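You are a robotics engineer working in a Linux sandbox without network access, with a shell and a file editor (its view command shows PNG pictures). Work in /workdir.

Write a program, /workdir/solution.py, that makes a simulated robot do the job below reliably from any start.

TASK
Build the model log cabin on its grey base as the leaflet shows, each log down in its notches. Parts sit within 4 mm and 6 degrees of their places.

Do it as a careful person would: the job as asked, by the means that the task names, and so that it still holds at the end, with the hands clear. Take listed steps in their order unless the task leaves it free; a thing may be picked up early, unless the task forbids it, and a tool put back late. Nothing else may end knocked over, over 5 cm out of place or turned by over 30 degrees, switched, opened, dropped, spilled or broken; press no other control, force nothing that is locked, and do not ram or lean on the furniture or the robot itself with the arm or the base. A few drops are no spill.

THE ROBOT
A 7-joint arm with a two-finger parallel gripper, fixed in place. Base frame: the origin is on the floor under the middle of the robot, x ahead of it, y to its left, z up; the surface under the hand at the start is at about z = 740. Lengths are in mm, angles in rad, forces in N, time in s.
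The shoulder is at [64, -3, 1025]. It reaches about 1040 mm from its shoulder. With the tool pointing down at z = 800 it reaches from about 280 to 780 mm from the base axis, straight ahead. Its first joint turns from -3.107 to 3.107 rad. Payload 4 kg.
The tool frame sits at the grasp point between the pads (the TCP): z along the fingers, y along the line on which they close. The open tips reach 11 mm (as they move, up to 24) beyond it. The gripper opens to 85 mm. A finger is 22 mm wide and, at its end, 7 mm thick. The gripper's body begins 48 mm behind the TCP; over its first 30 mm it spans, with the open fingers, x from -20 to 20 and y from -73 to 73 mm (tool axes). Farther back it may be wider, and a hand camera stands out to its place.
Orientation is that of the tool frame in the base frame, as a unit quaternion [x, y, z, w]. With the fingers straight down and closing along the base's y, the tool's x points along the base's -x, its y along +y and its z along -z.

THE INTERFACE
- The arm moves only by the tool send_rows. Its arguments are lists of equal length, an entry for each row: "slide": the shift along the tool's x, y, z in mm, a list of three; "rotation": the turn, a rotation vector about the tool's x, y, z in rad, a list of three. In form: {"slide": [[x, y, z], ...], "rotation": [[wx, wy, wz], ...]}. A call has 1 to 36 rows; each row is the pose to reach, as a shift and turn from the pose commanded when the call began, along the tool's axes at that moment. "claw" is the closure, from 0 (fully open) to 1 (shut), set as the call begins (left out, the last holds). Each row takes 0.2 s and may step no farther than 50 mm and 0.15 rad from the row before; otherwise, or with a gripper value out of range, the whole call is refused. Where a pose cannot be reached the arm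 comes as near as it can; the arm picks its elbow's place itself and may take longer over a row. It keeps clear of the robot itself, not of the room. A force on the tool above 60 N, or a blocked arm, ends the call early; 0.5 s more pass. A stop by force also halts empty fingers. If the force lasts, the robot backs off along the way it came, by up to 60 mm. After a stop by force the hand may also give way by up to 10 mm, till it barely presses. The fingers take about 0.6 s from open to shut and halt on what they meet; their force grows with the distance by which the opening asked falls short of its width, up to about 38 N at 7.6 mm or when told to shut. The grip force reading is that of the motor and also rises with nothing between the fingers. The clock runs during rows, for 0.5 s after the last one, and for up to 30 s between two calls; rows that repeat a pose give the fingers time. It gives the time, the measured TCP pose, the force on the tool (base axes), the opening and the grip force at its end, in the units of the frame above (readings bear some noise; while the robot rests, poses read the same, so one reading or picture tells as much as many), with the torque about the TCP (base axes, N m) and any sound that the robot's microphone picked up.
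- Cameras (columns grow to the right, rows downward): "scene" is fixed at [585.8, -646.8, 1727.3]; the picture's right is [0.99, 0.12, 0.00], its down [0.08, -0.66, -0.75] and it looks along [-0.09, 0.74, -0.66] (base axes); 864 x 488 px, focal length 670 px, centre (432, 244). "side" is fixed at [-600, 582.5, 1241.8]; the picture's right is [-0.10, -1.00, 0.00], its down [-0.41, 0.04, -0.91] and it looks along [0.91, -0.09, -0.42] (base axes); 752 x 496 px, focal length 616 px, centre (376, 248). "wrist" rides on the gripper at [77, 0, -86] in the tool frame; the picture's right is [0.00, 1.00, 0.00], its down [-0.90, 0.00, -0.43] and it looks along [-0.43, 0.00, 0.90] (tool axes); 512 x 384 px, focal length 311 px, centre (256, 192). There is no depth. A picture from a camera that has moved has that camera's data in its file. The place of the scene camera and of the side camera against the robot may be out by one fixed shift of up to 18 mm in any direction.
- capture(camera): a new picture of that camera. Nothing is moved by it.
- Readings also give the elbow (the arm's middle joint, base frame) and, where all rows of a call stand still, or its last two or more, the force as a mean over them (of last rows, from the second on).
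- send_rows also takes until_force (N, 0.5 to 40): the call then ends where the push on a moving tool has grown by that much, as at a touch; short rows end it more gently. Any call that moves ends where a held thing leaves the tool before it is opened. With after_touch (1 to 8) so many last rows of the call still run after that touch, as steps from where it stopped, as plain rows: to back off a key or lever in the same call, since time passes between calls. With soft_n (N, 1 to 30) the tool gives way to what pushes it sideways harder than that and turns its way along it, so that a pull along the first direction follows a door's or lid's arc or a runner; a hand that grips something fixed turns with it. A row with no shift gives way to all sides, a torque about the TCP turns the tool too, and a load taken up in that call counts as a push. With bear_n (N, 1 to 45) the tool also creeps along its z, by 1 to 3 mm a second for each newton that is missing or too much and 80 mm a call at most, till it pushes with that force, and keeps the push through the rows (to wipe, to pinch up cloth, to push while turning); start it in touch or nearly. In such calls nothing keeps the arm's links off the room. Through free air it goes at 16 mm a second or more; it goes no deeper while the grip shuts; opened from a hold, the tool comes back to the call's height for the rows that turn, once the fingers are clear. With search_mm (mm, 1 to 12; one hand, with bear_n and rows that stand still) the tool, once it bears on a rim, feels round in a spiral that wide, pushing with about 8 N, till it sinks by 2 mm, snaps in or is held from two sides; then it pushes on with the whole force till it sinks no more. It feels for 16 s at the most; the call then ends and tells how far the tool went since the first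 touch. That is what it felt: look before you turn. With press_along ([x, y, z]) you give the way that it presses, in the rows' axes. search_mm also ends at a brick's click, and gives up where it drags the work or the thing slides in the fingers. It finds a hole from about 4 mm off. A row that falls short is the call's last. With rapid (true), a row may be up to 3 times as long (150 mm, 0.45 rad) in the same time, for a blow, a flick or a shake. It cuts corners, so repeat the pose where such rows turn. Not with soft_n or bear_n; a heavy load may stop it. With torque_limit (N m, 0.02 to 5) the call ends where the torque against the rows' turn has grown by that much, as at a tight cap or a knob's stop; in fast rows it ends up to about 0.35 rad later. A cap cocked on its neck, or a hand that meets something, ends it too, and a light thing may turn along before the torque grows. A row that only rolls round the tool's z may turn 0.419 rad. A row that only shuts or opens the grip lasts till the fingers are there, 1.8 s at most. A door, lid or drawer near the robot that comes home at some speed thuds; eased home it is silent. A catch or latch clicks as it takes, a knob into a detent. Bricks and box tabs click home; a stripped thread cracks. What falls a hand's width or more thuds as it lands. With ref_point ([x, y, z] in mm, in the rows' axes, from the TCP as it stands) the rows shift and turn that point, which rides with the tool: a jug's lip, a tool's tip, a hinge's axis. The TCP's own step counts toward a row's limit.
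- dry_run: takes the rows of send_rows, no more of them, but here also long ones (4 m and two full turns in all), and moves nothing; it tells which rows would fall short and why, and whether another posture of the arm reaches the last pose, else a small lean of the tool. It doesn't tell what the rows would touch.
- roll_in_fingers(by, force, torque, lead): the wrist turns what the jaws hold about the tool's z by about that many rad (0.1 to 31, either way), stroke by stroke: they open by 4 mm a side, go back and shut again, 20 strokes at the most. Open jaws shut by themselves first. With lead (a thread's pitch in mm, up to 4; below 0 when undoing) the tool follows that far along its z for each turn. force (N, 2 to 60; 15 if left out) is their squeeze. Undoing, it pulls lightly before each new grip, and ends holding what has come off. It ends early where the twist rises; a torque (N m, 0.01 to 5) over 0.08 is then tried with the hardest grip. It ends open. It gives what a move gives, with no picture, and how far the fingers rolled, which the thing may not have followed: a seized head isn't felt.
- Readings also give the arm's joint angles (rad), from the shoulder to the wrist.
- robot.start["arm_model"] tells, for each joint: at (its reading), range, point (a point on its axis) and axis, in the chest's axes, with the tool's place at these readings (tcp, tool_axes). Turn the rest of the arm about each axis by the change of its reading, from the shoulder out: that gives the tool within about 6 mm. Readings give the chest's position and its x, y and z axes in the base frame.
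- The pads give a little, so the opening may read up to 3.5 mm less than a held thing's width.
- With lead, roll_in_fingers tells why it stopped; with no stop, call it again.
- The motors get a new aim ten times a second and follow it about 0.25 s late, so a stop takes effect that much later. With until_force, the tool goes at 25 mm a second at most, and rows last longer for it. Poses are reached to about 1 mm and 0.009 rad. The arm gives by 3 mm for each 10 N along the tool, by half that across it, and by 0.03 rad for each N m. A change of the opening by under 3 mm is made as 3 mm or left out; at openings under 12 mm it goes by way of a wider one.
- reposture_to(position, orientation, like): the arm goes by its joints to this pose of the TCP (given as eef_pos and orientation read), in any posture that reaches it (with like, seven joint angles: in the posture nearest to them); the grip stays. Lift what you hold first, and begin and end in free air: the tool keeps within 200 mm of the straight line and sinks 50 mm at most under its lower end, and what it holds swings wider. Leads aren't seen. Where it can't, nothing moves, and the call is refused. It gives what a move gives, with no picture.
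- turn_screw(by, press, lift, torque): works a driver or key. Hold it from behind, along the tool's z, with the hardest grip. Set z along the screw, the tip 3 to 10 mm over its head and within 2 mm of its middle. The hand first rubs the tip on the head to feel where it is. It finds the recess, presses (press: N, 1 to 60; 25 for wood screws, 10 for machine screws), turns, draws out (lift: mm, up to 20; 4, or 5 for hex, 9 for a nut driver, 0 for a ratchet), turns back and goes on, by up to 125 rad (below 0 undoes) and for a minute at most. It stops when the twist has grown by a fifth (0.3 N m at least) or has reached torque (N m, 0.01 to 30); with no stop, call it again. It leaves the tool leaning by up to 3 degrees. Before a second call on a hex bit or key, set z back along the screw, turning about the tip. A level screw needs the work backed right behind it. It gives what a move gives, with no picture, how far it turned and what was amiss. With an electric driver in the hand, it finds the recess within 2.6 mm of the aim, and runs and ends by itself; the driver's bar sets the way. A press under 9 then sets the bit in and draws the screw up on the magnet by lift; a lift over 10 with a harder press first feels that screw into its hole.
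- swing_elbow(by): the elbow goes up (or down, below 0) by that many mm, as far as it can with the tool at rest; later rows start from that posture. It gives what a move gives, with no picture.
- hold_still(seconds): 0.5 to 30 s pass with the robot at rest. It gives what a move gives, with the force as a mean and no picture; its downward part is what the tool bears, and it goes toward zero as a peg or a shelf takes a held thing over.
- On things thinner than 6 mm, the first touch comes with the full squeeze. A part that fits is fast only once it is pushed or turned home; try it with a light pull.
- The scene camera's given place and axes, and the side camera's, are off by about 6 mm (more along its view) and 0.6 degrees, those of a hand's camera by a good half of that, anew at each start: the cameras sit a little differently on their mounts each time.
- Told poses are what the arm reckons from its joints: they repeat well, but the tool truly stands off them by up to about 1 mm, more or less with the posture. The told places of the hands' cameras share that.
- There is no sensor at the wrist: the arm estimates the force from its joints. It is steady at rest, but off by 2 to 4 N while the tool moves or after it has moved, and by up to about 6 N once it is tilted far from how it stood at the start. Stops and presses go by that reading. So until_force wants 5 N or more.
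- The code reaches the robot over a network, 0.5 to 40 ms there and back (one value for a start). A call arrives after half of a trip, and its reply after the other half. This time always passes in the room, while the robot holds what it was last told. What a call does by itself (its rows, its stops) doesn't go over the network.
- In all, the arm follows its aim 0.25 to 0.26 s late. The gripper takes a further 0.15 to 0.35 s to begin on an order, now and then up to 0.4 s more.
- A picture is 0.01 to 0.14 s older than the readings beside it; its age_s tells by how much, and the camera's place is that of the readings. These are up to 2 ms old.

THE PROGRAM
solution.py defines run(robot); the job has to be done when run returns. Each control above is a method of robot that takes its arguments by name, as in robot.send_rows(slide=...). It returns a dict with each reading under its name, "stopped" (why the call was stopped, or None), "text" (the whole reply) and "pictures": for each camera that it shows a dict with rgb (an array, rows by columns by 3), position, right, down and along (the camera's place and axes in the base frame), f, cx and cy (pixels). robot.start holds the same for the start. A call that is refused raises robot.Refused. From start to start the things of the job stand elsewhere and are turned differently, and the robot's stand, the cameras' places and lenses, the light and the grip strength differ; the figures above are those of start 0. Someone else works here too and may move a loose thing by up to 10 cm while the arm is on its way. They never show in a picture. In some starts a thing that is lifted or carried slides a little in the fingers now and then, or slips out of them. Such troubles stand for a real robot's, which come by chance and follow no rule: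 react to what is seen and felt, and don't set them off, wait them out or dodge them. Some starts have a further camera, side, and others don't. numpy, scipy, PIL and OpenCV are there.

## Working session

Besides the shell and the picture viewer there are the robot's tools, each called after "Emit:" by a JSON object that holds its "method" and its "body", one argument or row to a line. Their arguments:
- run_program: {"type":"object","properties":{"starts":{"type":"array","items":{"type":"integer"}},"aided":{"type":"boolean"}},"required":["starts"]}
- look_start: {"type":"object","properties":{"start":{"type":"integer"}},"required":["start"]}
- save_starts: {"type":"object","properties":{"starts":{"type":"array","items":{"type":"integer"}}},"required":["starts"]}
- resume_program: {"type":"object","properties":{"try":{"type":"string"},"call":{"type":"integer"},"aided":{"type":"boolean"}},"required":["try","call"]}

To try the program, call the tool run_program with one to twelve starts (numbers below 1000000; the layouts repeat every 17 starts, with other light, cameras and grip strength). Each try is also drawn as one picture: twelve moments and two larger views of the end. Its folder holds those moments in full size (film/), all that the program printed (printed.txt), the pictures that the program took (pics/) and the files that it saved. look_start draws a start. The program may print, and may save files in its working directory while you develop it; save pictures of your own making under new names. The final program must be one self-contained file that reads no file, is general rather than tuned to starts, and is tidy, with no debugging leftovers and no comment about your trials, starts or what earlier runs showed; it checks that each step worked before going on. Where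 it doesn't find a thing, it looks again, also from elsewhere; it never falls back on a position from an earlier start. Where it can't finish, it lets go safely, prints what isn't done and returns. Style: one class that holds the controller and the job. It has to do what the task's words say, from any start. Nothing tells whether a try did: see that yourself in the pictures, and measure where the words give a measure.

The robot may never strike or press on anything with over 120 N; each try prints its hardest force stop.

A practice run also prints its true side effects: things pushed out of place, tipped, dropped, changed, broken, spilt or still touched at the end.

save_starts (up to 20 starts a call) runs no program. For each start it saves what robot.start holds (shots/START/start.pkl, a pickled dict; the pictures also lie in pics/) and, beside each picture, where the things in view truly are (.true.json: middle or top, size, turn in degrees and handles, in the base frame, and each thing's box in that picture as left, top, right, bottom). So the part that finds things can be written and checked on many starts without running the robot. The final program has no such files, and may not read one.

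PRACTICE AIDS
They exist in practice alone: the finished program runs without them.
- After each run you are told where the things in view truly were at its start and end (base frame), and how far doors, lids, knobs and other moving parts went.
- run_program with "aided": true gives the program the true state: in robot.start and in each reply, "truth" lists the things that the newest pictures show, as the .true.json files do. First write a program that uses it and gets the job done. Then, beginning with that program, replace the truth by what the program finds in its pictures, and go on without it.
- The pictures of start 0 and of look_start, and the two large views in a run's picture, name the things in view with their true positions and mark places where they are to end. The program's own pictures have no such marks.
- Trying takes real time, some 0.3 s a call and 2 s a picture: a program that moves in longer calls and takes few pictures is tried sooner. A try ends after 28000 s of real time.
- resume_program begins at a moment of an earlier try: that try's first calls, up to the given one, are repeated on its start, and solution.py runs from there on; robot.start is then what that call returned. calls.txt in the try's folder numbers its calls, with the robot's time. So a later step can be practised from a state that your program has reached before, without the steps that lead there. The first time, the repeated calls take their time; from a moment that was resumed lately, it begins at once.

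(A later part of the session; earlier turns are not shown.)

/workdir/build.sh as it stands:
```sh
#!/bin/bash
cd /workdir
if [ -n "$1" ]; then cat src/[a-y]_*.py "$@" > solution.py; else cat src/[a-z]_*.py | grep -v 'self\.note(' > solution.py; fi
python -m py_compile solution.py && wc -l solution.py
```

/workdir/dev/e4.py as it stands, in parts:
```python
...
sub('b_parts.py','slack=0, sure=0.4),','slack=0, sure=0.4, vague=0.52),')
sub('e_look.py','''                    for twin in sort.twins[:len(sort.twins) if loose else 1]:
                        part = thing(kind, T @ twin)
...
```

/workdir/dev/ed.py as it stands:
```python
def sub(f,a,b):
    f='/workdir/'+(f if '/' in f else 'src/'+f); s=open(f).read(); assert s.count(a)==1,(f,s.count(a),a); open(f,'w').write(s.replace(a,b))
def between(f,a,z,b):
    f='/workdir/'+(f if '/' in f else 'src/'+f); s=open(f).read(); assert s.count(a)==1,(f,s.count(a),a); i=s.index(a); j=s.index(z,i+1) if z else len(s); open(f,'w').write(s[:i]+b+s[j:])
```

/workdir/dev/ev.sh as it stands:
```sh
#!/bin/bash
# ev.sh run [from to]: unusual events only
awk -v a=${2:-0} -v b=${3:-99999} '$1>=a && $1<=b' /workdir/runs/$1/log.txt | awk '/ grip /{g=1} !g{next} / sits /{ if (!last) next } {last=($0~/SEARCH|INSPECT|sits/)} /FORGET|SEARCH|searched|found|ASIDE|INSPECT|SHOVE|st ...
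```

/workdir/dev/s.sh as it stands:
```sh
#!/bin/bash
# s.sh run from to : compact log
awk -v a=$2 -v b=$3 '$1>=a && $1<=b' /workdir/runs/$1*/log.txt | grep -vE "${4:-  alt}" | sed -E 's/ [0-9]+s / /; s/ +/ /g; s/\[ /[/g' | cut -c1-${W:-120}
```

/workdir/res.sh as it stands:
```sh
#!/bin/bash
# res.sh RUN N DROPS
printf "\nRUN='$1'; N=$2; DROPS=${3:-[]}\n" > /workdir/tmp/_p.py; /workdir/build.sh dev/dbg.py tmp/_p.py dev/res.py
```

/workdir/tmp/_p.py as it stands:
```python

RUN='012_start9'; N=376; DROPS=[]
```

Emit:
{"method": "run_program", "body": {
  "starts": [28,24,19,23,30]
}}

```text
start 28: the program crashed; ended at 150 s after 82 calls; force stops 0; side effects: none; picture: runs/018_start28/film.png
truly, at the start (base frame, mm): cabin base middle [636.0, 86.0, 752.0], turned -83.0 degrees; cabin door middle [484.0, -55.0, 767.0], turned -101.0 degrees; cross log middle [549.0, 267.0, 751.0], turned 0.0 degrees; cross log middle [494.0, 332.0, 751.0], turned 3.0 degrees; long log middle [376.0, -193.0, 751.0], turned 88.0 degrees; short log middle [541.0, -339.0, 751.0], turned 75.0 degrees; short log middle [802.0, -207.0, 751.0], turned 50.0 degrees; cross log middle [493.0, 395.0, 751.0], turned 0.0 degrees; cross log middle [474.0, 442.0, 751.0], turned -6.0 degrees; long log middle [467.0, -204.0, 751.0], turned -83.0 degrees; short log middle [641.0, -387.0, 751.0], turned 110.0 degrees; short log middle [413.0, -394.0, 751.0], turned 104.0 degrees; cross log middle [465.0, 645.0, 751.0], turned 28.0 degrees; cross log middle [486.0, 530.0, 751.0], turned 25.0 degrees; long log middle [526.0, -150.0, 751.0], turned -90.0 degrees; long log middle [588.0, -183.0, 751.0], turned -93.0 degrees
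truly, at the end (base frame, mm): cabin base middle [636.0, 86.0, 752.0], turned -83.0 degrees; cabin door middle [594.0, 81.0, 781.0], turned -83.0 degrees; cross log middle [634.0, 156.0, 765.0], turned 6.0 degrees; cross log middle [436.0, 357.0, 751.0], turned 4.0 degrees; long log middle [376.0, -193.0, 751.0], turned 88.0 degrees; short log middle [541.0, -339.0, 751.0], turned 75.0 degrees; short log middle [802.0, -207.0, 751.0], turned 50.0 degrees; cross log middle [493.0, 395.0, 751.0], turned 0.0 degrees; cross log middle [474.0, 442.0, 751.0], turned -6.0 degrees; long log middle [467.0, -204.0, 751.0], turned -83.0 degrees; short log middle [641.0, -387.0, 751.0], turned 110.0 degrees; short log middle [413.0, -394.0, 751.0], turned 104.0 degrees; cross log middle [465.0, 645.0, 751.0], turned 28.0 degrees; cross log middle [486.0, 530.0, 751.0], turned 25.0 degrees; long log middle [526.0, -150.0, 751.0], turned -90.0 degrees; long log middle [588.0, -183.0, 751.0], turned -93.0 degrees
Traceback (most recent call last):
  File "solution.py", line 1678, in run
    try: b.build()
         ~~~~~~~^^
  File "solution.py", line 1624, in build
    self.work_on(slot)
    ~~~~~~~~~~~~^^^^^^
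  File "solution.py", line 1599, in work_on
    elif self.pick(grip):
         ~~~~~~~~~^^^^^^
  File "solution.py", line 1468, in pick
    seat = self.grasp(grip)
  File "solution.py", line 1448, in grasp
    self.review([self.look()], part)
    ~~~~~~~~~~~^^^^^^^^^^^^^^^^^^^^^
  File "solution.py", line 1182, in review
    self.forget(part)
    ~~~~~~~~~~~^^^^^^
  File "solution.py", line 1666, in forget
    self.note('FORGET',part,part.T[:3,3]); super().forget(part)
                                           ~~~~~~~~~~~~~~^^^^^^
  File "solution.py", line 1145, in forget
    self.phantoms += [part] * part.doubtful
                     ~~~~~~~^~~~~~~~~~~~~~~
TypeError: can't multiply sequence by non-int of type 'numpy.bool'

start 24: the program crashed; ended at 124 s after 61 calls; force stops 0; side effects: none; picture: runs/018_start24/film.png
truly, at the start (base frame, mm): cabin base middle [570.0, 422.0, 752.0], turned -46.0 degrees; cabin door middle [443.0, 273.0, 767.0], turned -40.0 degrees; cross log middle [375.0, 467.0, 751.0], turned 43.0 degrees; cross log middle [316.0, 483.0, 751.0], turned 41.0 degrees; long log middle [614.0, 51.0, 751.0], turned -46.0 degrees; short log middle [725.0, -61.0, 751.0], turned 153.0 degrees; short log middle [842.0, -51.0, 751.0], turned 7.0 degrees; cross log middle [280.0, 522.0, 751.0], turned 50.0 degrees; cross log middle [305.0, 616.0, 751.0], turned 41.0 degrees; long log middle [636.0, 107.0, 751.0], turned -45.0 degrees; short log middle [842.0, 75.0, 751.0], turned 154.0 degrees; short log middle [794.0, 30.0, 751.0], turned 158.0 degrees; cross log middle [168.0, 620.0, 751.0], turned 26.0 degrees; cross log middle [92.0, 690.0, 751.0], turned 62.0 degrees; long log middle [650.0, 163.0, 751.0],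 turned -50.0 degrees; long log middle [718.0, 191.0, 751.0], turned -48.0 degrees
truly, at the end (base frame, mm): cabin base middle [570.0, 422.0, 752.0], turned -46.0 degrees; cabin door middle [539.0, 393.0, 781.0], turned -46.0 degrees; cross log middle [359.0, 412.0, 751.0], turned 43.0 degrees; cross log middle [316.0, 483.0, 751.0], turned 41.0 degrees; long log middle [614.0, 51.0, 751.0], turned -46.0 degrees; short log middle [725.0, -61.0, 751.0], turned 153.0 degrees; short log middle [842.0, -51.0, 751.0], turned 7.0 degrees; cross log middle [280.0, 522.0, 751.0], turned 50.0 degrees; cross log middle [305.0, 616.0, 751.0], turned 41.0 degrees; long log middle [636.0, 107.0, 751.0], turned -45.0 degrees; short log middle [842.0, 75.0, 751.0], turned 154.0 degrees; short log middle [794.0, 30.0, 751.0], turned 158.0 degrees; cross log middle [168.0, 620.0, 751.0], turned 26.0 degrees; cross log middle [92.0, 690.0, 751.0], turned 62.0 degrees; long log middle [650.0, 163.0, 751.0], turned -50.0 degrees; long log middle [718.0, 191.0, 751.0], turned -48.0 degrees
Traceback (most recent call last):
  File "solution.py", line 1678, in run
    try: b.build()
         ~~~~~~~^^
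  File "solution.py", line 1624, in build
    self.work_on(slot)
    ~~~~~~~~~~~~^^^^^^
  File "solution.py", line 1599, in work_on
    elif self.pick(grip):
         ~~~~~~~~~^^^^^^
  File "solution.py", line 1468, in pick
    seat = self.grasp(grip)
  File "solution.py", line 1448, in grasp
    self.review([self.look()], part)
    ~~~~~~~~~~~^^^^^^^^^^^^^^^^^^^^^
  File "solution.py", line 1182, in review
    self.forget(part)
    ~~~~~~~~~~~^^^^^^
  File "solution.py", line 1666, in forget
    self.note('FORGET',part,part.T[:3,3]); super().forget(part)
                                           ~~~~~~~~~~~~~~^^^^^^
  File "solution.py", line 1145, in forget
    self.phantoms += [part] * part.doubtful
                     ~~~~~~~^~~~~~~~~~~~~~~
TypeError: can't multiply sequence by non-int of type 'numpy.bool'

start 19: the program ran to its end; ended at 629 s after 401 calls; force stops 0; side effects: none; picture: runs/018_start19/film.png
truly, at the start (base frame, mm): cabin base middle [476.0, 360.0, 752.0], turned -36.0 degrees; cabin door middle [440.0, 175.0, 767.0], turned -72.0 degrees; cross log middle [216.0, 394.0, 751.0], turned -49.0 degrees; cross log middle [83.0, 380.0, 751.0], turned -47.0 degrees; long log middle [509.0, 5.0, 751.0], turned -57.0 degrees; short log middle [696.0, -146.0, 751.0], turned -140.0 degrees; short log middle [750.0, -30.0, 751.0], turned -159.0 degrees; cross log middle [358.0, 269.0, 751.0], turned 141.0 degrees; cross log middle [139.0, 488.0, 751.0], turned 39.0 degrees; long log middle [549.0, 58.0, 751.0], turned -39.0 degrees; short log middle [795.0, 120.0, 751.0], turned -164.0 degrees; short log middle [744.0, 259.0, 751.0], turned -40.0 degrees; cross log middle [80.0, 633.0, 751.0], turned 45.0 degrees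; cross log middle [108.0, 560.0, 751.0], turned 38.0 degrees; long log middle [584.0, 89.0, 751.0], turned -45.0 degrees; long log middle [615.0, 140.0, 751.0], turned -34.0 degrees
truly, at the end (base frame, mm): cabin base middle [476.0, 360.0, 752.0], turned -36.0 degrees; cabin door middle [452.0, 327.0, 781.0], turned 144.0 degrees; cross log middle [536.0, 325.0, 765.0], turned -126.0 degrees; cross log middle [537.0, 326.0, 787.0], turned -126.0 degrees; long log middle [507.0, 405.0, 820.0], turned -36.0 degrees; short log middle [403.0, 362.0, 798.0], turned 145.0 degrees; short log middle [500.0, 292.0, 776.0], turned -35.0 degrees; cross log middle [423.0, 407.0, 765.0], turned -126.0 degrees; cross log middle [423.0, 407.0, 787.0], turned 55.0 degrees; long log middle [451.0, 327.0, 820.0], turned -36.0 degrees; short log middle [404.0, 361.0, 776.0], turned 145.0 degrees; short log middle [500.0, 293.0, 798.0], turned -35.0 degrees; cross log middle [536.0, 325.0, 809.0], turned 54.0 degrees; cross log middle [422.0, 407.0, 809.0], turned 54.0 degrees; long log middle [508.0, 405.0, 798.0], turned -36.0 degrees; long log middle [508.0, 405.0, 776.0], turned -36.0 degrees
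The cabin is built.

start 23: the program crashed; ended at 280 s after 169 calls; force stops 0; side effects: none; picture: runs/018_start23/film.png
truly, at the start (base frame, mm): cabin base middle [482.0, 495.0, 752.0], turned 134.0 degrees; cabin door middle [337.0, 282.0, 767.0], turned -40.0 degrees; cross log middle [333.0, 379.0, 751.0], turned 36.0 degrees; cross log middle [260.0, 449.0, 751.0], turned 14.0 degrees; long log middle [497.0, 72.0, 751.0], turned -49.0 degrees; short log middle [686.0, -9.0, 751.0], turned 28.0 degrees; short log middle [860.0, 121.0, 751.0], turned -167.0 degrees; cross log middle [158.0, 482.0, 751.0], turned 59.0 degrees; cross log middle [166.0, 570.0, 751.0], turned 47.0 degrees; long log middle [559.0, 149.0, 751.0], turned -37.0 degrees; short log middle [776.0, 192.0, 751.0], turned 33.0 degrees; short log middle [498.0, 293.0, 751.0], turned -129.0 degrees; cross log middle [110.0, 603.0, 751.0], turned 38.0 degrees; cross log middle [64.0, 713.0, 751.0], turned 51.0 degrees; long log middle [744.0, 372.0, 751.0], turned 138.0 degrees; long log middle [621.0, 183.0, 751.0], turned -45.0 degrees
truly, at the end (base frame, mm): cabin base middle [482.0, 495.0, 752.0], turned 134.0 degrees; cabin door middle [513.0, 524.0, 781.0], turned 134.0 degrees; cross log middle [527.0, 440.0, 765.0], turned 44.0 degrees; cross log middle [430.0, 542.0, 765.0], turned 44.0 degrees; long log middle [497.0, 72.0, 751.0], turned -49.0 degrees; short log middle [686.0, -9.0, 751.0], turned 28.0 degrees; short log middle [860.0, 121.0, 751.0], turned -167.0 degrees; cross log middle [527.0, 440.0, 787.0], turned 44.0 degrees; cross log middle [151.0, 475.0, 751.0], turned 48.0 degrees; long log middle [559.0, 149.0, 751.0], turned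 -37.0 degrees; short log middle [472.0, 568.0, 776.0], turned 134.0 degrees; short log middle [554.0, 482.0, 776.0], turned -46.0 degrees; cross log middle [110.0, 603.0, 751.0], turned 38.0 degrees; cross log middle [64.0, 713.0, 751.0], turned 51.0 degrees; long log middle [744.0, 372.0, 751.0], turned 138.0 degrees; long log middle [444.0, 457.0, 776.0], turned 134.0 degrees
Traceback (most recent call last):
  File "solution.py", line 1678, in run
    try: b.build()
         ~~~~~~~^^
  File "solution.py", line 1624, in build
    self.work_on(slot)
    ~~~~~~~~~~~~^^^^^^
  File "solution.py", line 1599, in work_on
    elif self.pick(grip):
         ~~~~~~~~~^^^^^^
  File "solution.py", line 1468, in pick
    seat = self.grasp(grip)
  File "solution.py", line 1448, in grasp
    self.review([self.look()], part)
    ~~~~~~~~~~~^^^^^^^^^^^^^^^^^^^^^
  File "solution.py", line 1182, in review
    self.forget(part)
    ~~~~~~~~~~~^^^^^^
  File "solution.py", line 1666, in forget
    self.note('FORGET',part,part.T[:3,3]); super().forget(part)
                                           ~~~~~~~~~~~~~~^^^^^^
  File "solution.py", line 1145, in forget
    self.phantoms += [part] * part.doubtful
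                     ~~~~~~~^~~~~~~~~~~~~~~
TypeError: can't multiply sequence by non-int of type 'numpy.bool'

start 30: the program crashed; ended at 613 s after 364 calls; force stops 0; side effects: none; picture: runs/018_start30/film.png
truly, at the start (base frame, mm): cabin base middle [477.0, 425.0, 752.0], turned -50.0 degrees; cabin door middle [381.0, 233.0, 767.0], turned -56.0 degrees; cross log middle [253.0, 423.0, 751.0], turned 45.0 degrees; cross log middle [204.0, 451.0, 751.0], turned 53.0 degrees; long log middle [494.0, 117.0, 751.0], turned -46.0 degrees; short log middle [637.0, 9.0, 751.0], turned 97.0 degrees; short log middle [894.0, 92.0, 751.0], turned 139.0 degrees; cross log middle [196.0, 514.0, 751.0], turned 44.0 degrees; cross log middle [141.0, 534.0, 751.0], turned 44.0 degrees; long log middle [536.0, 132.0, 751.0], turned -45.0 degrees; short log middle [663.0, -110.0, 751.0], turned -55.0 degrees; short log middle [790.0, -63.0, 751.0], turned -2.0 degrees; cross log middle [77.0, 624.0, 751.0], turned -165.0 degrees; cross log middle [-5.0, 692.0, 751.0], turned 41.0 degrees; long log middle [580.0, 196.0, 751.0], turned -40.0 degrees; long log middle [679.0, 215.0, 751.0], turned 119.0 degrees
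truly, at the end (base frame, mm): cabin base middle [477.0, 425.0, 752.0], turned -50.0 degrees; cabin door middle [445.0, 398.0, 781.0], turned -50.0 degrees; cross log middle [437.0, 483.0, 765.0], turned 40.0 degrees; cross log middle [527.0, 376.0, 765.0], turned 40.0 degrees; long log middle [518.0, 460.0, 820.0], turned 131.0 degrees; short log middle [407.0, 443.0, 776.0], turned 130.0 degrees; short log middle [484.0, 353.0, 798.0], turned -49.0 degrees; cross log middle [437.0, 483.0, 787.0], turned 40.0 degrees; cross log middle [527.0, 375.0, 787.0], turned 40.0 degrees; long log middle [445.0, 398.0, 820.0], turned 130.0 degrees; short log middle [484.0, 353.0, 776.0], turned -49.0 degrees; short log middle [407.0, 443.0, 798.0], turned 131.0 degrees; cross log middle [437.0, 482.0, 809.0], turned -139.0 degrees; cross log middle [528.0, 376.0, 809.0], turned 41.0 degrees; long log middle [518.0, 460.0, 776.0], turned 130.0 degrees; long log middle [519.0, 460.0, 798.0], turned -50.0 degrees
Traceback (most recent call last):
  File "solution.py", line 1678, in run
    try: b.build()
         ~~~~~~~^^
  File "solution.py", line 1624, in build
    self.work_on(slot)
    ~~~~~~~~~~~~^^^^^^
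  File "solution.py", line 1603, in work_on
    if self.held and self.holding():
                     ~~~~~~~~~~~~^^
  File "solution.py", line 1439, in holding
    self.forget(part)
    ~~~~~~~~~~~^^^^^^
  File "solution.py", line 1666, in forget
    self.note('FORGET',part,part.T[:3,3]); super().forget(part)
                                           ~~~~~~~~~~~~~~^^^^^^
  File "solution.py", line 1145, in forget
    self.phantoms += [part] * part.doubtful
                     ~~~~~~~^~~~~~~~~~~~~~~
TypeError: can't multiply sequence by non-int of type 'numpy.bool'
```

```bash
cd /workdir/dev && python - <<'E'
from ed import *
sub('e_look.py','''        self.phantoms += [part] * part.doubtful
''','''        if part.doubtful:
            self.phantoms.append(part)
''')
E
cd ..; ./build.sh dev/dbg.py; python -m pyflakes solution.py 2>&1 | head; W=130 dev/s.sh 017_start21 283 336 | cut -c1-130; W=130 dev/s.sh 018_start30 355 370 | cut -c1-130
```

```text
1682 solution.py
python3.13: No module named pyflakes
284 cabin [-0.2 -0.19 -0.12 0.02 0.02 0.02] 0.32 255.77
284 sits long log 0.36 [-0.12 -0.15 0.1 -2.28 0.1 -0.26] 0.7
284 grip long log True 1.59 0.0 32
290 send None err [0. 0.43 -0.05 0.03 -0.18 -0.07] F [-0.6, 0.9, 2.7] open 22.1
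292 held 0.52 [0.38 -0.09 -19.84 -0.26 -7.05 -0.29]
292 ASIDE
294 held 0.51 [-0.01 -0.01 -0.06 -0.02 -0.02 -0.03]
295 send stopped in row 4: the force on the tool chang err [1.01 -1.74 -7.04 0.35 -0.16 0.18] F [-1.5, 2.4, 11.1] open 0.0
295 FORGET long log [573.75 -111.15 757.78]
296 send stopped in row 3: the held thing left the too err [-4.38 1.75 38.75 -0.17 0. 0.07] F [-1.9, 1.7, 1.8] open 0.0
297 elbow 1317.0 1333.8 1337.84 0.37 None
305 SEARCH 4 ['long log']
305 tried long log 0.38 0.38 0.38 0.37 0.37 0.37 0.37 0.36
305 found long log 0.38 [576.44 -110.02 750.95] [-0.01 -0.55 0.83]
305 searched []
305 grip long log True 1.3 0.0 34
311 send None err [0.3 -0.26 -0.93 0.19 0.08 0.25] F [-0.8, 1.7, 3.2] open 22.8
313 held 0.28 [0.38 4. -4.11 -1.08 -0.36 -1.42]
316 held 0.28 [-0.16 -0.19 -0.21 -0.11 -0.01 0. ]
316 cabin [0.09 -0.2 -0.04 0. -0.01 -0.02] 0.41 165.82
318 held 0.29 [-0.08 -0.11 -0.11 -0. -0.04 0.04]
318 cabin [-0.1 -0.18 -0.03 -0. 0. -0.05] 0.44 162.4
320 held 0.29 [-0.17 -0.06 -0.1 0.01 -0.05 0.04]
320 down 0.0 0.0 1.91 1.98 2.03
323 cabin [0.05 -0.21 -0.29 0.01 -0.01 -0.06] 0.42 163.88
323 sits long log 0.46 [-0.53 1.18 2.23 16.37 -0.03 0.16] 5.68
323 FORGET long log [671.2 120.53 821.76]
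324 elbow 1328.1 1379.0 1382.84 0.37 None
327 elbow 1240.8 1303.1 1309.33 0.55 None
333 SEARCH 4 ['long log']
333 confirm chimney True [617.55 283.94 759.89] [0.28 -1.61 0.03 -0.01 -0. 0.07] 0.3
333 cabin [0.31 0.45 -0.12 0.04 -0.01 0.13] 0.41 1666.93
333 sits long log 0.47 [0.32 -1.38 2.91 -14.76 0.07 0.25] 6.08
333 tried long log 0.3 0.27 0.26 0.25 0.24 0.16 0.15 0.11
333 found long log 0.3 [671.79 121.91 822.92] [-0. -0.27 0.96]
333 searched []
333 grip long log True 0.29 0.0 32
334 elbow 1344.9 1376.1 1380.25 0.46 None
355 elbow 1296.1 1318.9 1325.01 0.62 None
361 send None err [0.17 -0.24 0.04 0.05 0.14 -0.02] F [0.7, -1.8, 0.4] open 14.0
363 held 0.63 [0.06 0.01 0.17 -0.03 -0.02 -0.04]
364 send stopped in row 11: the held thing left the to err [227.84 15.55 -6.98 -5.54 -2.82 63.54] F [-0.6, -0.5, -0.6] open 0.0
364 heard: thud
364 FORGET roof [373.96 612.08 898.77]
364 end [-1.86 -1.29 1.48 -3.13 -0.96 -0.14] 739.17 612.7 ['roof']
```

Emit:
{"method": "run_program", "body": {
  "starts": [28,24,23,30]
}}

```text
start 28: the program ran to its end; ended at 654 s after 394 calls; force stops 0; side effects: none; picture: runs/019_start28/film.png
truly, at the start (base frame, mm): cabin base middle [636.0, 86.0, 752.0], turned -83.0 degrees; cabin door middle [484.0, -55.0, 767.0], turned -101.0 degrees; cross log middle [549.0, 267.0, 751.0], turned 0.0 degrees; cross log middle [494.0, 332.0, 751.0], turned 3.0 degrees; long log middle [376.0, -193.0, 751.0], turned 88.0 degrees; short log middle [541.0, -339.0, 751.0], turned 75.0 degrees; short log middle [802.0, -207.0, 751.0], turned 50.0 degrees; cross log middle [493.0, 395.0, 751.0], turned 0.0 degrees; cross log middle [474.0, 442.0, 751.0], turned -6.0 degrees; long log middle [467.0, -204.0, 751.0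], turned -83.0 degrees; short log middle [641.0, -387.0, 751.0], turned 110.0 degrees; short log middle [413.0, -394.0, 751.0], turned 104.0 degrees; cross log middle [465.0, 645.0, 751.0], turned 28.0 degrees; cross log middle [486.0, 530.0, 751.0], turned 25.0 degrees; long log middle [526.0, -150.0, 751.0], turned -90.0 degrees; long log middle [588.0, -183.0, 751.0], turned -93.0 degrees
truly, at the end (base frame, mm): cabin base middle [636.0, 86.0, 752.0], turned -83.0 degrees; cabin door middle [595.0, 82.0, 781.0], turned -84.0 degrees; cross log middle [633.0, 156.0, 765.0], turned 7.0 degrees; cross log middle [649.0, 17.0, 765.0], turned 7.0 degrees; long log middle [690.0, 93.0, 820.0], turned -83.0 degrees; short log middle [601.0, 22.0, 776.0], turned -84.0 degrees; short log middle [601.0, 22.0, 798.0], turned -84.0 degrees; cross log middle [634.0, 156.0, 787.0], turned 6.0 degrees; cross log middle [650.0, 17.0, 787.0], turned 6.0 degrees; long log middle [594.0, 81.0, 820.0], turned 97.0 degrees; short log middle [587.0, 141.0, 798.0], turned 96.0 degrees; short log middle [587.0, 140.0, 776.0], turned 97.0 degrees; cross log middle [650.0, 17.0, 809.0], turned 7.0 degrees; cross log middle [634.0, 156.0, 809.0], turned 7.0 degrees; long log middle [689.0, 92.0, 776.0], turned 96.0 degrees; long log middle [690.0, 92.0, 798.0], turned 96.0 degrees
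The cabin is built.

start 24: the program ran to its end; ended at 830 s after 492 calls; force stops 0; side effects: none; picture: runs/019_start24/film.png
truly, at the start (base frame, mm): cabin base middle [570.0, 422.0, 752.0], turned -46.0 degrees; cabin door middle [443.0, 273.0, 767.0], turned -40.0 degrees; cross log middle [375.0, 467.0, 751.0], turned 43.0 degrees; cross log middle [316.0, 483.0, 751.0], turned 41.0 degrees; long log middle [614.0, 51.0, 751.0], turned -46.0 degrees; short log middle [725.0, -61.0, 751.0], turned 153.0 degrees; short log middle [842.0, -51.0, 751.0], turned 7.0 degrees; cross log middle [280.0, 522.0, 751.0], turned 50.0 degrees; cross log middle [305.0, 616.0, 751.0], turned 41.0 degrees; long log middle [636.0, 107.0, 751.0], turned -45.0 degrees; short log middle [842.0, 75.0, 751.0], turned 154.0 degrees; short log middle [794.0, 30.0, 751.0], turned 158.0 degrees; cross log middle [168.0, 620.0, 751.0], turned 26.0 degrees; cross log middle [92.0, 690.0, 751.0], turned 62.0 degrees; long log middle [650.0, 163.0, 751.0], turned -50.0 degrees; long log middle [718.0, 191.0, 751.0], turned -48.0 degrees
truly, at the end (base frame, mm): cabin base middle [570.0, 422.0, 752.0], turned -46.0 degrees; cabin door middle [540.0, 393.0, 781.0], turned -46.0 degrees; cross log middle [526.0, 477.0, 765.0], turned 43.0 degrees; cross log middle [622.0, 376.0, 765.0], turned 43.0 degrees; long log middle [609.0, 460.0, 820.0], turned 133.0 degrees; short log middle [499.0, 436.0, 776.0], turned 133.0 degrees; short log middle [581.0, 350.0, 798.0], turned -46.0 degrees; cross log middle [526.0, 477.0, 787.0], turned 43.0 degrees; cross log middle [623.0, 376.0, 787.0], turned 43.0 degrees; long log middle [539.0, 394.0, 820.0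], turned -47.0 degrees; short log middle [581.0, 350.0, 776.0], turned -46.0 degrees; short log middle [499.0, 437.0, 798.0], turned 133.0 degrees; cross log middle [526.0, 477.0, 809.0], turned 43.0 degrees; cross log middle [622.0, 376.0, 809.0], turned 43.0 degrees; long log middle [610.0, 460.0, 798.0], turned -47.0 degrees; long log middle [610.0, 459.0, 776.0], turned -46.0 degrees
The cabin is built.

start 23: the program ran to its end; ended at 647 s after 397 calls; force stops 0; side effects: none; picture: runs/019_start23/film.png
truly, at the start (base frame, mm): cabin base middle [482.0, 495.0, 752.0], turned 134.0 degrees; cabin door middle [337.0, 282.0, 767.0], turned -40.0 degrees; cross log middle [333.0, 379.0, 751.0], turned 36.0 degrees; cross log middle [260.0, 449.0, 751.0], turned 14.0 degrees; long log middle [497.0, 72.0, 751.0], turned -49.0 degrees; short log middle [686.0, -9.0, 751.0], turned 28.0 degrees; short log middle [860.0, 121.0, 751.0], turned -167.0 degrees; cross log middle [158.0, 482.0, 751.0], turned 59.0 degrees; cross log middle [166.0, 570.0, 751.0], turned 47.0 degrees; long log middle [559.0, 149.0, 751.0], turned -37.0 degrees; short log middle [776.0, 192.0, 751.0], turned 33.0 degrees; short log middle [498.0, 293.0, 751.0], turned -129.0 degrees; cross log middle [110.0, 603.0, 751.0], turned 38.0 degrees; cross log middle [64.0, 713.0, 751.0], turned 51.0 degrees; long log middle [744.0, 372.0, 751.0], turned 138.0 degrees; long log middle [621.0, 183.0, 751.0], turned -45.0 degrees
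truly, at the end (base frame, mm): cabin base middle [482.0, 495.0, 752.0], turned 134.0 degrees; cabin door middle [513.0, 524.0, 781.0], turned 134.0 degrees; cross log middle [527.0, 440.0, 765.0], turned 44.0 degrees; cross log middle [430.0, 541.0, 765.0], turned 44.0 degrees; long log middle [513.0, 523.0, 820.0], turned 134.0 degrees; short log middle [472.0, 566.0, 798.0], turned 134.0 degrees; short log middle [555.0, 481.0, 798.0], turned -46.0 degrees; cross log middle [527.0, 440.0, 787.0], turned 44.0 degrees; cross log middle [430.0, 541.0, 787.0], turned 44.0 degrees; long log middle [444.0, 457.0, 798.0], turned 134.0 degrees; short log middle [472.0, 567.0, 776.0], turned 134.0 degrees; short log middle [554.0, 481.0, 776.0], turned -46.0 degrees; cross log middle [527.0, 439.0, 809.0], turned 44.0 degrees; cross log middle [430.0, 540.0, 809.0], turned 44.0 degrees; long log middle [444.0, 457.0, 820.0], turned 134.0 degrees; long log middle [444.0, 457.0, 776.0], turned 134.0 degrees
The cabin is built.

start 30: the program ran to its end; ended at 701 s after 412 calls; force stops 0; side effects: none; picture: runs/019_start30/film.png
truly, at the start (base frame, mm): cabin base middle [477.0, 425.0, 752.0], turned -50.0 degrees; cabin door middle [381.0, 233.0, 767.0], turned -56.0 degrees; cross log middle [253.0, 423.0, 751.0], turned 45.0 degrees; cross log middle [204.0, 451.0, 751.0], turned 53.0 degrees; long log middle [494.0, 117.0, 751.0], turned -46.0 degrees; short log middle [637.0, 9.0, 751.0], turned 97.0 degrees; short log middle [894.0, 92.0, 751.0], turned 139.0 degrees; cross log middle [196.0, 514.0, 751.0], turned 44.0 degrees; cross log middle [141.0, 534.0, 751.0], turned 44.0 degrees; long log middle [536.0, 132.0, 751.0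], turned -45.0 degrees; short log middle [663.0, -110.0, 751.0], turned -55.0 degrees; short log middle [790.0, -63.0, 751.0], turned -2.0 degrees; cross log middle [77.0, 624.0, 751.0], turned -165.0 degrees; cross log middle [-5.0, 692.0, 751.0], turned 41.0 degrees; long log middle [580.0, 196.0, 751.0], turned -40.0 degrees; long log middle [679.0, 215.0, 751.0], turned 119.0 degrees
truly, at the end (base frame, mm): cabin base middle [477.0, 425.0, 752.0], turned -50.0 degrees; cabin door middle [445.0, 399.0, 781.0], turned -50.0 degrees; cross log middle [437.0, 483.0, 765.0], turned 40.0 degrees; cross log middle [527.0, 376.0, 765.0], turned 40.0 degrees; long log middle [519.0, 460.0, 820.0], turned 130.0 degrees; short log middle [406.0, 444.0, 776.0], turned 130.0 degrees; short log middle [484.0, 353.0, 798.0], turned -49.0 degrees; cross log middle [437.0, 482.0, 787.0], turned 40.0 degrees; cross log middle [527.0, 376.0, 787.0], turned 40.0 degrees; long log middle [446.0, 398.0, 820.0], turned 130.0 degrees; short log middle [483.0, 354.0, 776.0], turned -50.0 degrees; short log middle [407.0, 444.0, 798.0], turned 130.0 degrees; cross log middle [437.0, 483.0, 809.0], turned -140.0 degrees; cross log middle [527.0, 375.0, 809.0], turned 40.0 degrees; long log middle [519.0, 460.0, 776.0], turned 130.0 degrees; long log middle [519.0, 460.0, 798.0], turned -50.0 degrees
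The cabin is built.
```

```bash
cd /workdir; for s in 28 24 23 30; do echo "== $s"; dev/ev.sh 019_start$s; done; ls runs/019_start30 runs/019_start30/film
```

```text
== 28
394 end [-3.31 1.44 2.42 0.4 -5.92 -3.71] 738.61 654.4 []
== 24
117 stop 7: the held thing left the too err [-317.2 14.33 -119.62 -49.16 -5.5 130.15] F [-2.2, -0.3,
117 FORGET short log [810.31 122.17 797.52]
126 SEARCH 4 ['short log']
126 found short log 0.59 [827.65 97.66 750.75] [0.01 0. 1. ]
126 searched []
203 stop 7: the held thing left the too err [390.01 20.36 112.19 3.92 -0.81 -19.8 ] F [0.4, 2.0, 1.1
203 FORGET short log [761.14 127.77 795.3 ]
212 SEARCH 4 ['short log']
212 found short log 0.6 [777.17 88.08 750.67] [0.01 -0. 1. ]
212 searched []
225 stop 5: the force on the tool chang err [0.11 0.88 0.25 0.1 0.03 -0. ] F [-1.7, 0.0, 1.4] open 2
256 stop 9: the held thing left the too err [159.08 95.2 -7.1 -0.08 0.48 2.68] F [-1.8, -0.1, -1.4] 
256 FORGET long log [651.2 279.35 834.45]
265 SEARCH 4 ['long log']
265 found long log 0.47 [652.12 253.18 759.21] [0.08 0.65 0.76]
265 searched []
265 INSPECT
299 stop 14: the held thing left the to err [-30.16 -131.19 45.98 0.01 0.09 6.28] F [-2.4, 1.2, -0.6
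299 FORGET cross log [413.29 551.1 793.19]
308 SEARCH 4 ['cross log']
308 found cross log 0.59 [370.23 570.5 750.07] [0. -0.01 1. ]
308 searched []
457 stop 8: the held thing left the too err [-159.87 74.76 137.16 0.09 -0.52 19.18] F [-1.1, 1.1, -0
457 FORGET chimney [509.6 263.63 811.46]
466 SEARCH 4 ['chimney']
466 found chimney 0.35 [500.9 231.82 759.76] [-0.03 -0. 1. ]
466 searched []
466 INSPECT
492 end [0.94 -1.49 -5.98 -3.42 -2.41 -0.11] 738.87 829.8 []
== 23
352 FORGET roof [354.03 770.36 739.88]
362 SEARCH 4 ['roof']
362 found roof 0.55 [448.78 758.2 740.51] [-0. -0. 1.]
362 searched []
397 end [0.75 0.33 0.85 3.79 2.24 4.15] 739.23 647.0 []
== 30
66 FORGET cross log [252.45 422.8 750.55]
75 SEARCH 4 ['cross log']
75 found cross log 0.52 [297.76 461.93 750.62] [-0. -0.01 1. ]
75 searched []
126 FORGET short log [405.82 443.99 775.64]
135 SEARCH 4 ['short log']
135 searched []
412 end [-1.93 -1.29 1.5 -3. -0.8 0.26] 739.13 700.9 []
runs/019_start30:
calls.txt
film
film.png
log.txt
pics
printed.txt
solution.py
trace.pkl

runs/019_start30/film:
00_0s.png
01_19s.png
02_52s.png
03_106s.png
04_153s.png
05_199s.png
06_244s.png
07_304s.png
08_384s.png
09_480s.png
10_565s.png
11_701s.png
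```

View /workdir/runs/019_start30/film.png

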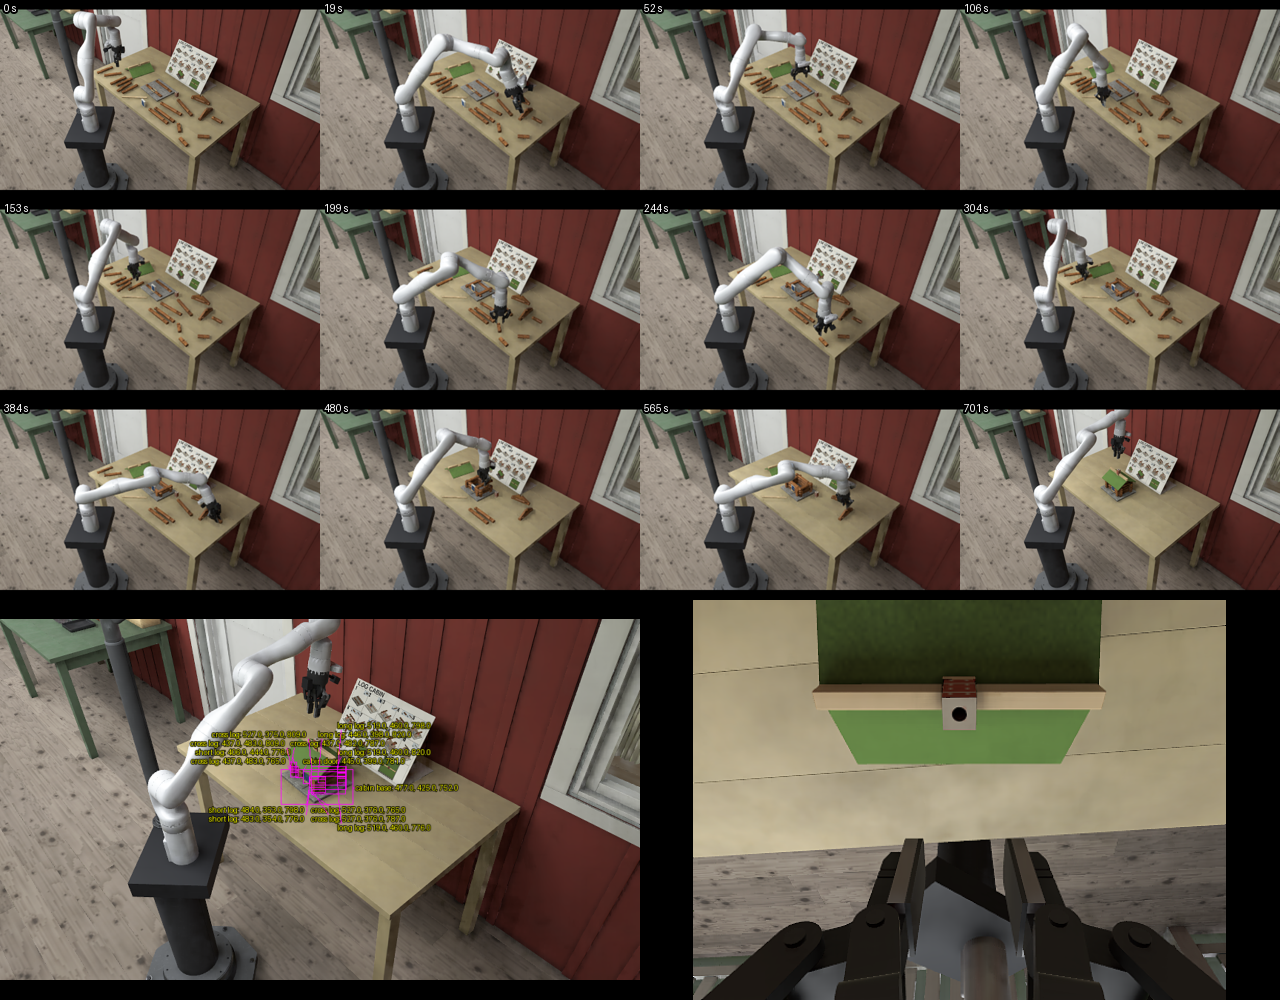

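```bash
cd /workdir; grep " grip " runs/019_start30/log.txt | awk '{print $1,$4,$5}' | tr '\n' ';'; ./res.sh 019_start30 $(grep " grip roof" runs/019_start30/log.txt | awk '{print $1}') "[('roof',0.45),('roof',0.62),('chimney',0.9)]"
```

```text
45 door True;62 cross log;75 cross log;92 cross log;109 short log;135 short log;152 long log;169 cross log;186 cross log;203 short log;220 short log;238 long log;255 cross log;272 cross log;290 long log;308 long log;325 gable True;342 gable True;359 beam True;376 roof True;394 chimney True;1718 solution.py
```

```bash
cd /workdir && ls && cat res.sh build.sh && wc -l src/*.py solution.py
```

```text
__pycache__
build.sh
dev
pics
res.sh
runs
shots
solution.py
src
start0
tmp
#!/bin/bash
# res.sh RUN N DROPS
printf "\nRUN='$1'; N=$2; DROPS=${3:-[]}\n" > /workdir/tmp/_p.py; /workdir/build.sh dev/dbg.py tmp/_p.py dev/res.py
#!/bin/bash
cd /workdir
if [ -n "$1" ]; then cat src/[a-y]_*.py "$@" > solution.py; else cat src/[a-z]_*.py | grep -v 'self\.note(' > solution.py; fi
python -m py_compile solution.py && wc -l solution.py
   162 src/a_geo.py
   230 src/b_parts.py
   384 src/c_vision.py
   195 src/d_motion.py
   339 src/e_look.py
   119 src/f_plan.py
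   201 src/g_job.py
     4 src/z_run.py
  1718 solution.py
  3352 total
```

```bash
cd /workdir && cat src/g_job.py src/z_run.py
```

```text
    # ------------------------------------------------------------ handling

    def holding(self):
        """Whether the fingers still have the part; if not, it is given up for lost and the hand is drawn up."""
        if self.reading['opening'] > self.held.width - 5:
            return True
        part = self.held.part
        part.T, self.held = self.tool() @ self.held.seat, None
        self.shaken = self.shaken or self.by_cabin(part)
        self.forget(part)
        self.rise(70)
        return False

    def grasp(self, grip):
        """Goes down on a part, with two looks on the way, and shuts the fingers. Returns how it sits then, or None."""
        part = grip.part
        planned = part.T @ grip.take
        for back in (38, 0):
            self.review([self.look()], part)
            tool = part.T @ grip.take
            if self.lost or apart(tool, planned)[0] > 5 or apart(tool, planned)[1] > 0.2:
                return None
            self.send(self.path([tool @ pose((0, 0, -back))], 10), touching=not back, until_force=8)
        if (inv(tool) @ self.tool())[2, 3] > -3.5:
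            if self.adrift:
                self.send(self.path([self.tool() @ pose((0, 0, -2))]))
            self.fingers(0)
            if abs(self.reading['opening'] - grip.width) < 4.5:
                return inv(grip.held @ untwist(twist(inv(tool) @ self.tool()) * (1, 0, 1, 0, 1, 0)))
            self.fingers(grip.opening)
        self.forget(part)
        return None

    def pick(self, grip):
        """Takes a part and lifts it. Tells whether it is in the hand."""
        above = grip.part.T @ grip.take @ pose((0, 0, -70))
        if self.travel(above, grip.opening):
            return False
        seat = self.grasp(grip)
        if seat is None:
            self.send(self.path([above]))
            return False
        self.held, start = Record(part=grip.part, width=grip.width, seat=seat, taken=seat), self.aim
        self.rise(35)
        if self.holding() and self.see_held(self.look(), apart(grip.held, grip.take)[1]) < 0.18:
            self.feel([start], 8)
            self.release(grip.opening)
            self.forget(grip.part)
        return self.held is not None

    def release(self, opening):
        """Lets go, backs away and returns the view from there."""
        self.held.part.T, self.held = self.tool() @ self.held.seat, None
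        self.fingers(opening)
        self.send(self.path([self.aim @ pose((0, 0, -25)), self.aim @ pose((0, 0, -70))], 20))
        return self.look()

    def over(self, slot, way, offset, height):
        """The tool pose that holds the part over a place, a little beside it."""
        return flat(0, 0, height) @ self.goal(slot) @ flat(*offset, 0) @ way.against @ inv(self.held.seat)

    def check(self, slot):
        """Looks at the held part and at the cabin below it. Tells whether both are as they should be."""
        if not self.holding():
            return False
        view = self.look()
        if self.see_held(view) < 0.15:
            return False
        self.shaken = not self.see_cabin([view], slot.step - 1)
        return not self.shaken

    def put(self, slot):
        """Sets the held part down in a place, with fresh looks on the way; where it sticks, a little beside.

        Returns the view after letting go, or None.
        """
        part, lead, bumps = self.held.part, KINDS[slot.kind].lead, 0
        way = self.set_down(part, inv(self.held.seat), self.held.width, self.goal(slot))
        if not way or self.travel(self.over(slot, way, (0, 0), lead + 25)) or not self.check(slot):
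            return None
        for offset in sorted(itertools.product(both_ways(0, 1.1, 2.2), both_ways(0, 1.2)), key=norm):
            opening, tight = self.room(self.over(slot, way, (0, 0), 0), self.held.width, self.others())
            if np.isinf(tight) or bumps > 2:
                break
            self.send(self.path([self.over(slot, way, offset, lead + 3)], 15), until_force=10)
            if not self.check(slot):
                break
            tool = self.over(slot, way, offset, 0)
            self.feel([flat(0, 0, lead + 1.5) @ tool, tool], 5)
            if not self.holding():
                return None
            target = tool @ self.held.seat
            self.see_held(self.look())
            high = (apply(part.T, part.shape.corners) - apply(target, part.shape.corners))[:, 2]
            self.note(' down', *map(float, offset), self.tool()[2, 3] - tool[2, 3], high.mean(), high.max())
            if self.tool()[2, 3] - tool[2, 3] < 1.5 or (high.mean() < 3 and high.max() < 4.8):
                return self.release(opening)
            bumps += high.mean() > lead + 2.5
            self.rise(max(lead + 3 - high.mean(), 3))
        self.rise(lead + 20)
        self.shaken = True
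        return None

    def put_aside(self):
        """Sets the held part down on a free spot of the table."""
        part = self.held.part
        spot, opening = self.free_spot()
        self.travel(flat(0, 0, 20) @ spot @ inv(self.held.seat))
        if self.holding():
            self.see_held(self.look())
            self.feel([spot @ inv(self.held.seat)], 8)
        if self.held and self.holding():
            view = self.release(opening)
            part.T = resting(part.kind, spot, self.level)
            part.twins = KINDS[part.kind].twins
            part.votes = np.zeros(len(part.twins))
            if not self.confirm([view], part):
                self.forget(part)

    def shove(self, part):
        """Slides a part that can't be grasped to where it can. Tells whether there was a way."""
        stroke = self.plan_shove(part)
        if stroke:
            tools, opening = stroke
            if not self.travel(flat(0, 0, 20) @ tools[0], opening):
                self.feel(tools[:1], 8)
            if apart(self.aim, tools[0])[0] < 4:
                self.send(self.path(tools[1:], 10, False), touching=True, until_force=15)
            way = (tools[-1] - tools[0])[:3, 3] * (1, 1, 0)
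            part.T = flat(*(self.aim[:2, 3] - tools[0][:2, 3]), 0) @ part.T
            self.send(self.path([flat(*(-5 * way / norm(way))) @ self.aim]))
            self.rise(40)
            self.forget(part)
        return bool(stroke)

    def in_the_way(self):
        """The uppermost loose part that lies on the cabin or on another part, or None."""
        strays = [x for x in self.loose() if x.T[2, 3] > resting(x.kind, x.T, self.level)[2, 3] + 4
                  or 0.06 < abs(x.T[2, 0]) < 0.99]
        strays = [x for x in strays if gap(x.shape, x.T, self.others(x)) < 4]
        return max(strays, key=lambda x: x.T[2, 3], default=None)

    def perches(self, slot):
        """Where a gable that lies flat can be stood up by a level hand: on the ends of the top logs, by a free place."""
        return [Record(kind='gable', step=slot.step, place=flat(19 * np.sign(x.place[0, 3]), 0, 5.5) @ x.place)
                for x in self.slots if x.kind == slot.kind == 'gable' and not x.part]

    def choose_move(self, parts, slot):
        """The grip for one of the parts and the place that it is to go to, which is None for the table."""
        if parts[0].kind == slot.kind:
            fallen = [part for part in parts if abs(part.T[2, 2]) < 0.7]
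            moves = [(self.choose_grip(fallen, self.goal(perch)), perch) for perch in self.perches(slot)]
            if not any(grip for grip, _ in moves):
                moves = [(self.choose_grip(parts, self.goal(slot), 4 + 2 * slot.tries), slot)]
            if any(grip for grip, _ in moves):
                return min((move for move in moves if move[0]), key=lambda move: move[0].cost)
        return self.choose_grip(parts, None), None

    def work_on(self, slot):
        """Makes one move toward filling a place: puts a part there, or first where it can be taken better."""
        stray, goal = self.in_the_way(), self.goal(slot)
        parts = [stray] if stray else sorted(self.loose(slot.kind), key=lambda x: norm(x.T[:2, 3] - goal[:2, 3]))
        if not parts:
            raise Unfinished(f'no {slot.kind} is to be found')
        grip, place = self.choose_move(parts, slot)
        self.note('grip', parts[0], place is slot or bool(place) and 'PERCH', grip and grip.cost, grip and apart(grip.take, grip.held)[1], grip and grip.opening)
        if not grip:
            if not any(map(self.shove, parts)):
                raise Unfinished(f'the {parts[0].kind} cannot be grasped')
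        elif self.pick(grip):
            view = place and apart(inv(grip.held), self.held.seat)[0] < 9 and self.put(place)
            if view and not (self.adopt([view], grip.part, slot) if place is slot else self.confirm([view], grip.part)):
                self.forget(grip.part)
            if self.held and self.holding():
                self.put_aside()

    def let_go(self):
        """Leaves what the hand holds on whatever is below, and takes the hand clear."""
        if self.held:
            self.feel([flat(0, 0, -self.height(self.aim)) @ self.aim], 10)
            self.release(self.held.width + 8)
        self.rise(60)

    def build(self):
        try:
            self.take_stock()
            while slot := self.next_slot():
                slot.tries += 1
                if slot.tries > 14:
                    raise Unfinished(f'the {slot.kind} does not go into its place')
                self.find_missing()
                if self.shaken:
                    self.inspect()
                elif slot is self.next_slot():
                    self.work_on(slot)
            print('The cabin is built.')
        except (Unfinished, self.robot.Refused) as why:
            left = [f'{slot.kind} (step {slot.step})' for slot in self.slots if not slot.part]
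            print(f'Not finished: {why}. Not in place: {", ".join(left)}.')
        self.let_go()


def run(robot):
    CabinBuilder(robot).build()
```

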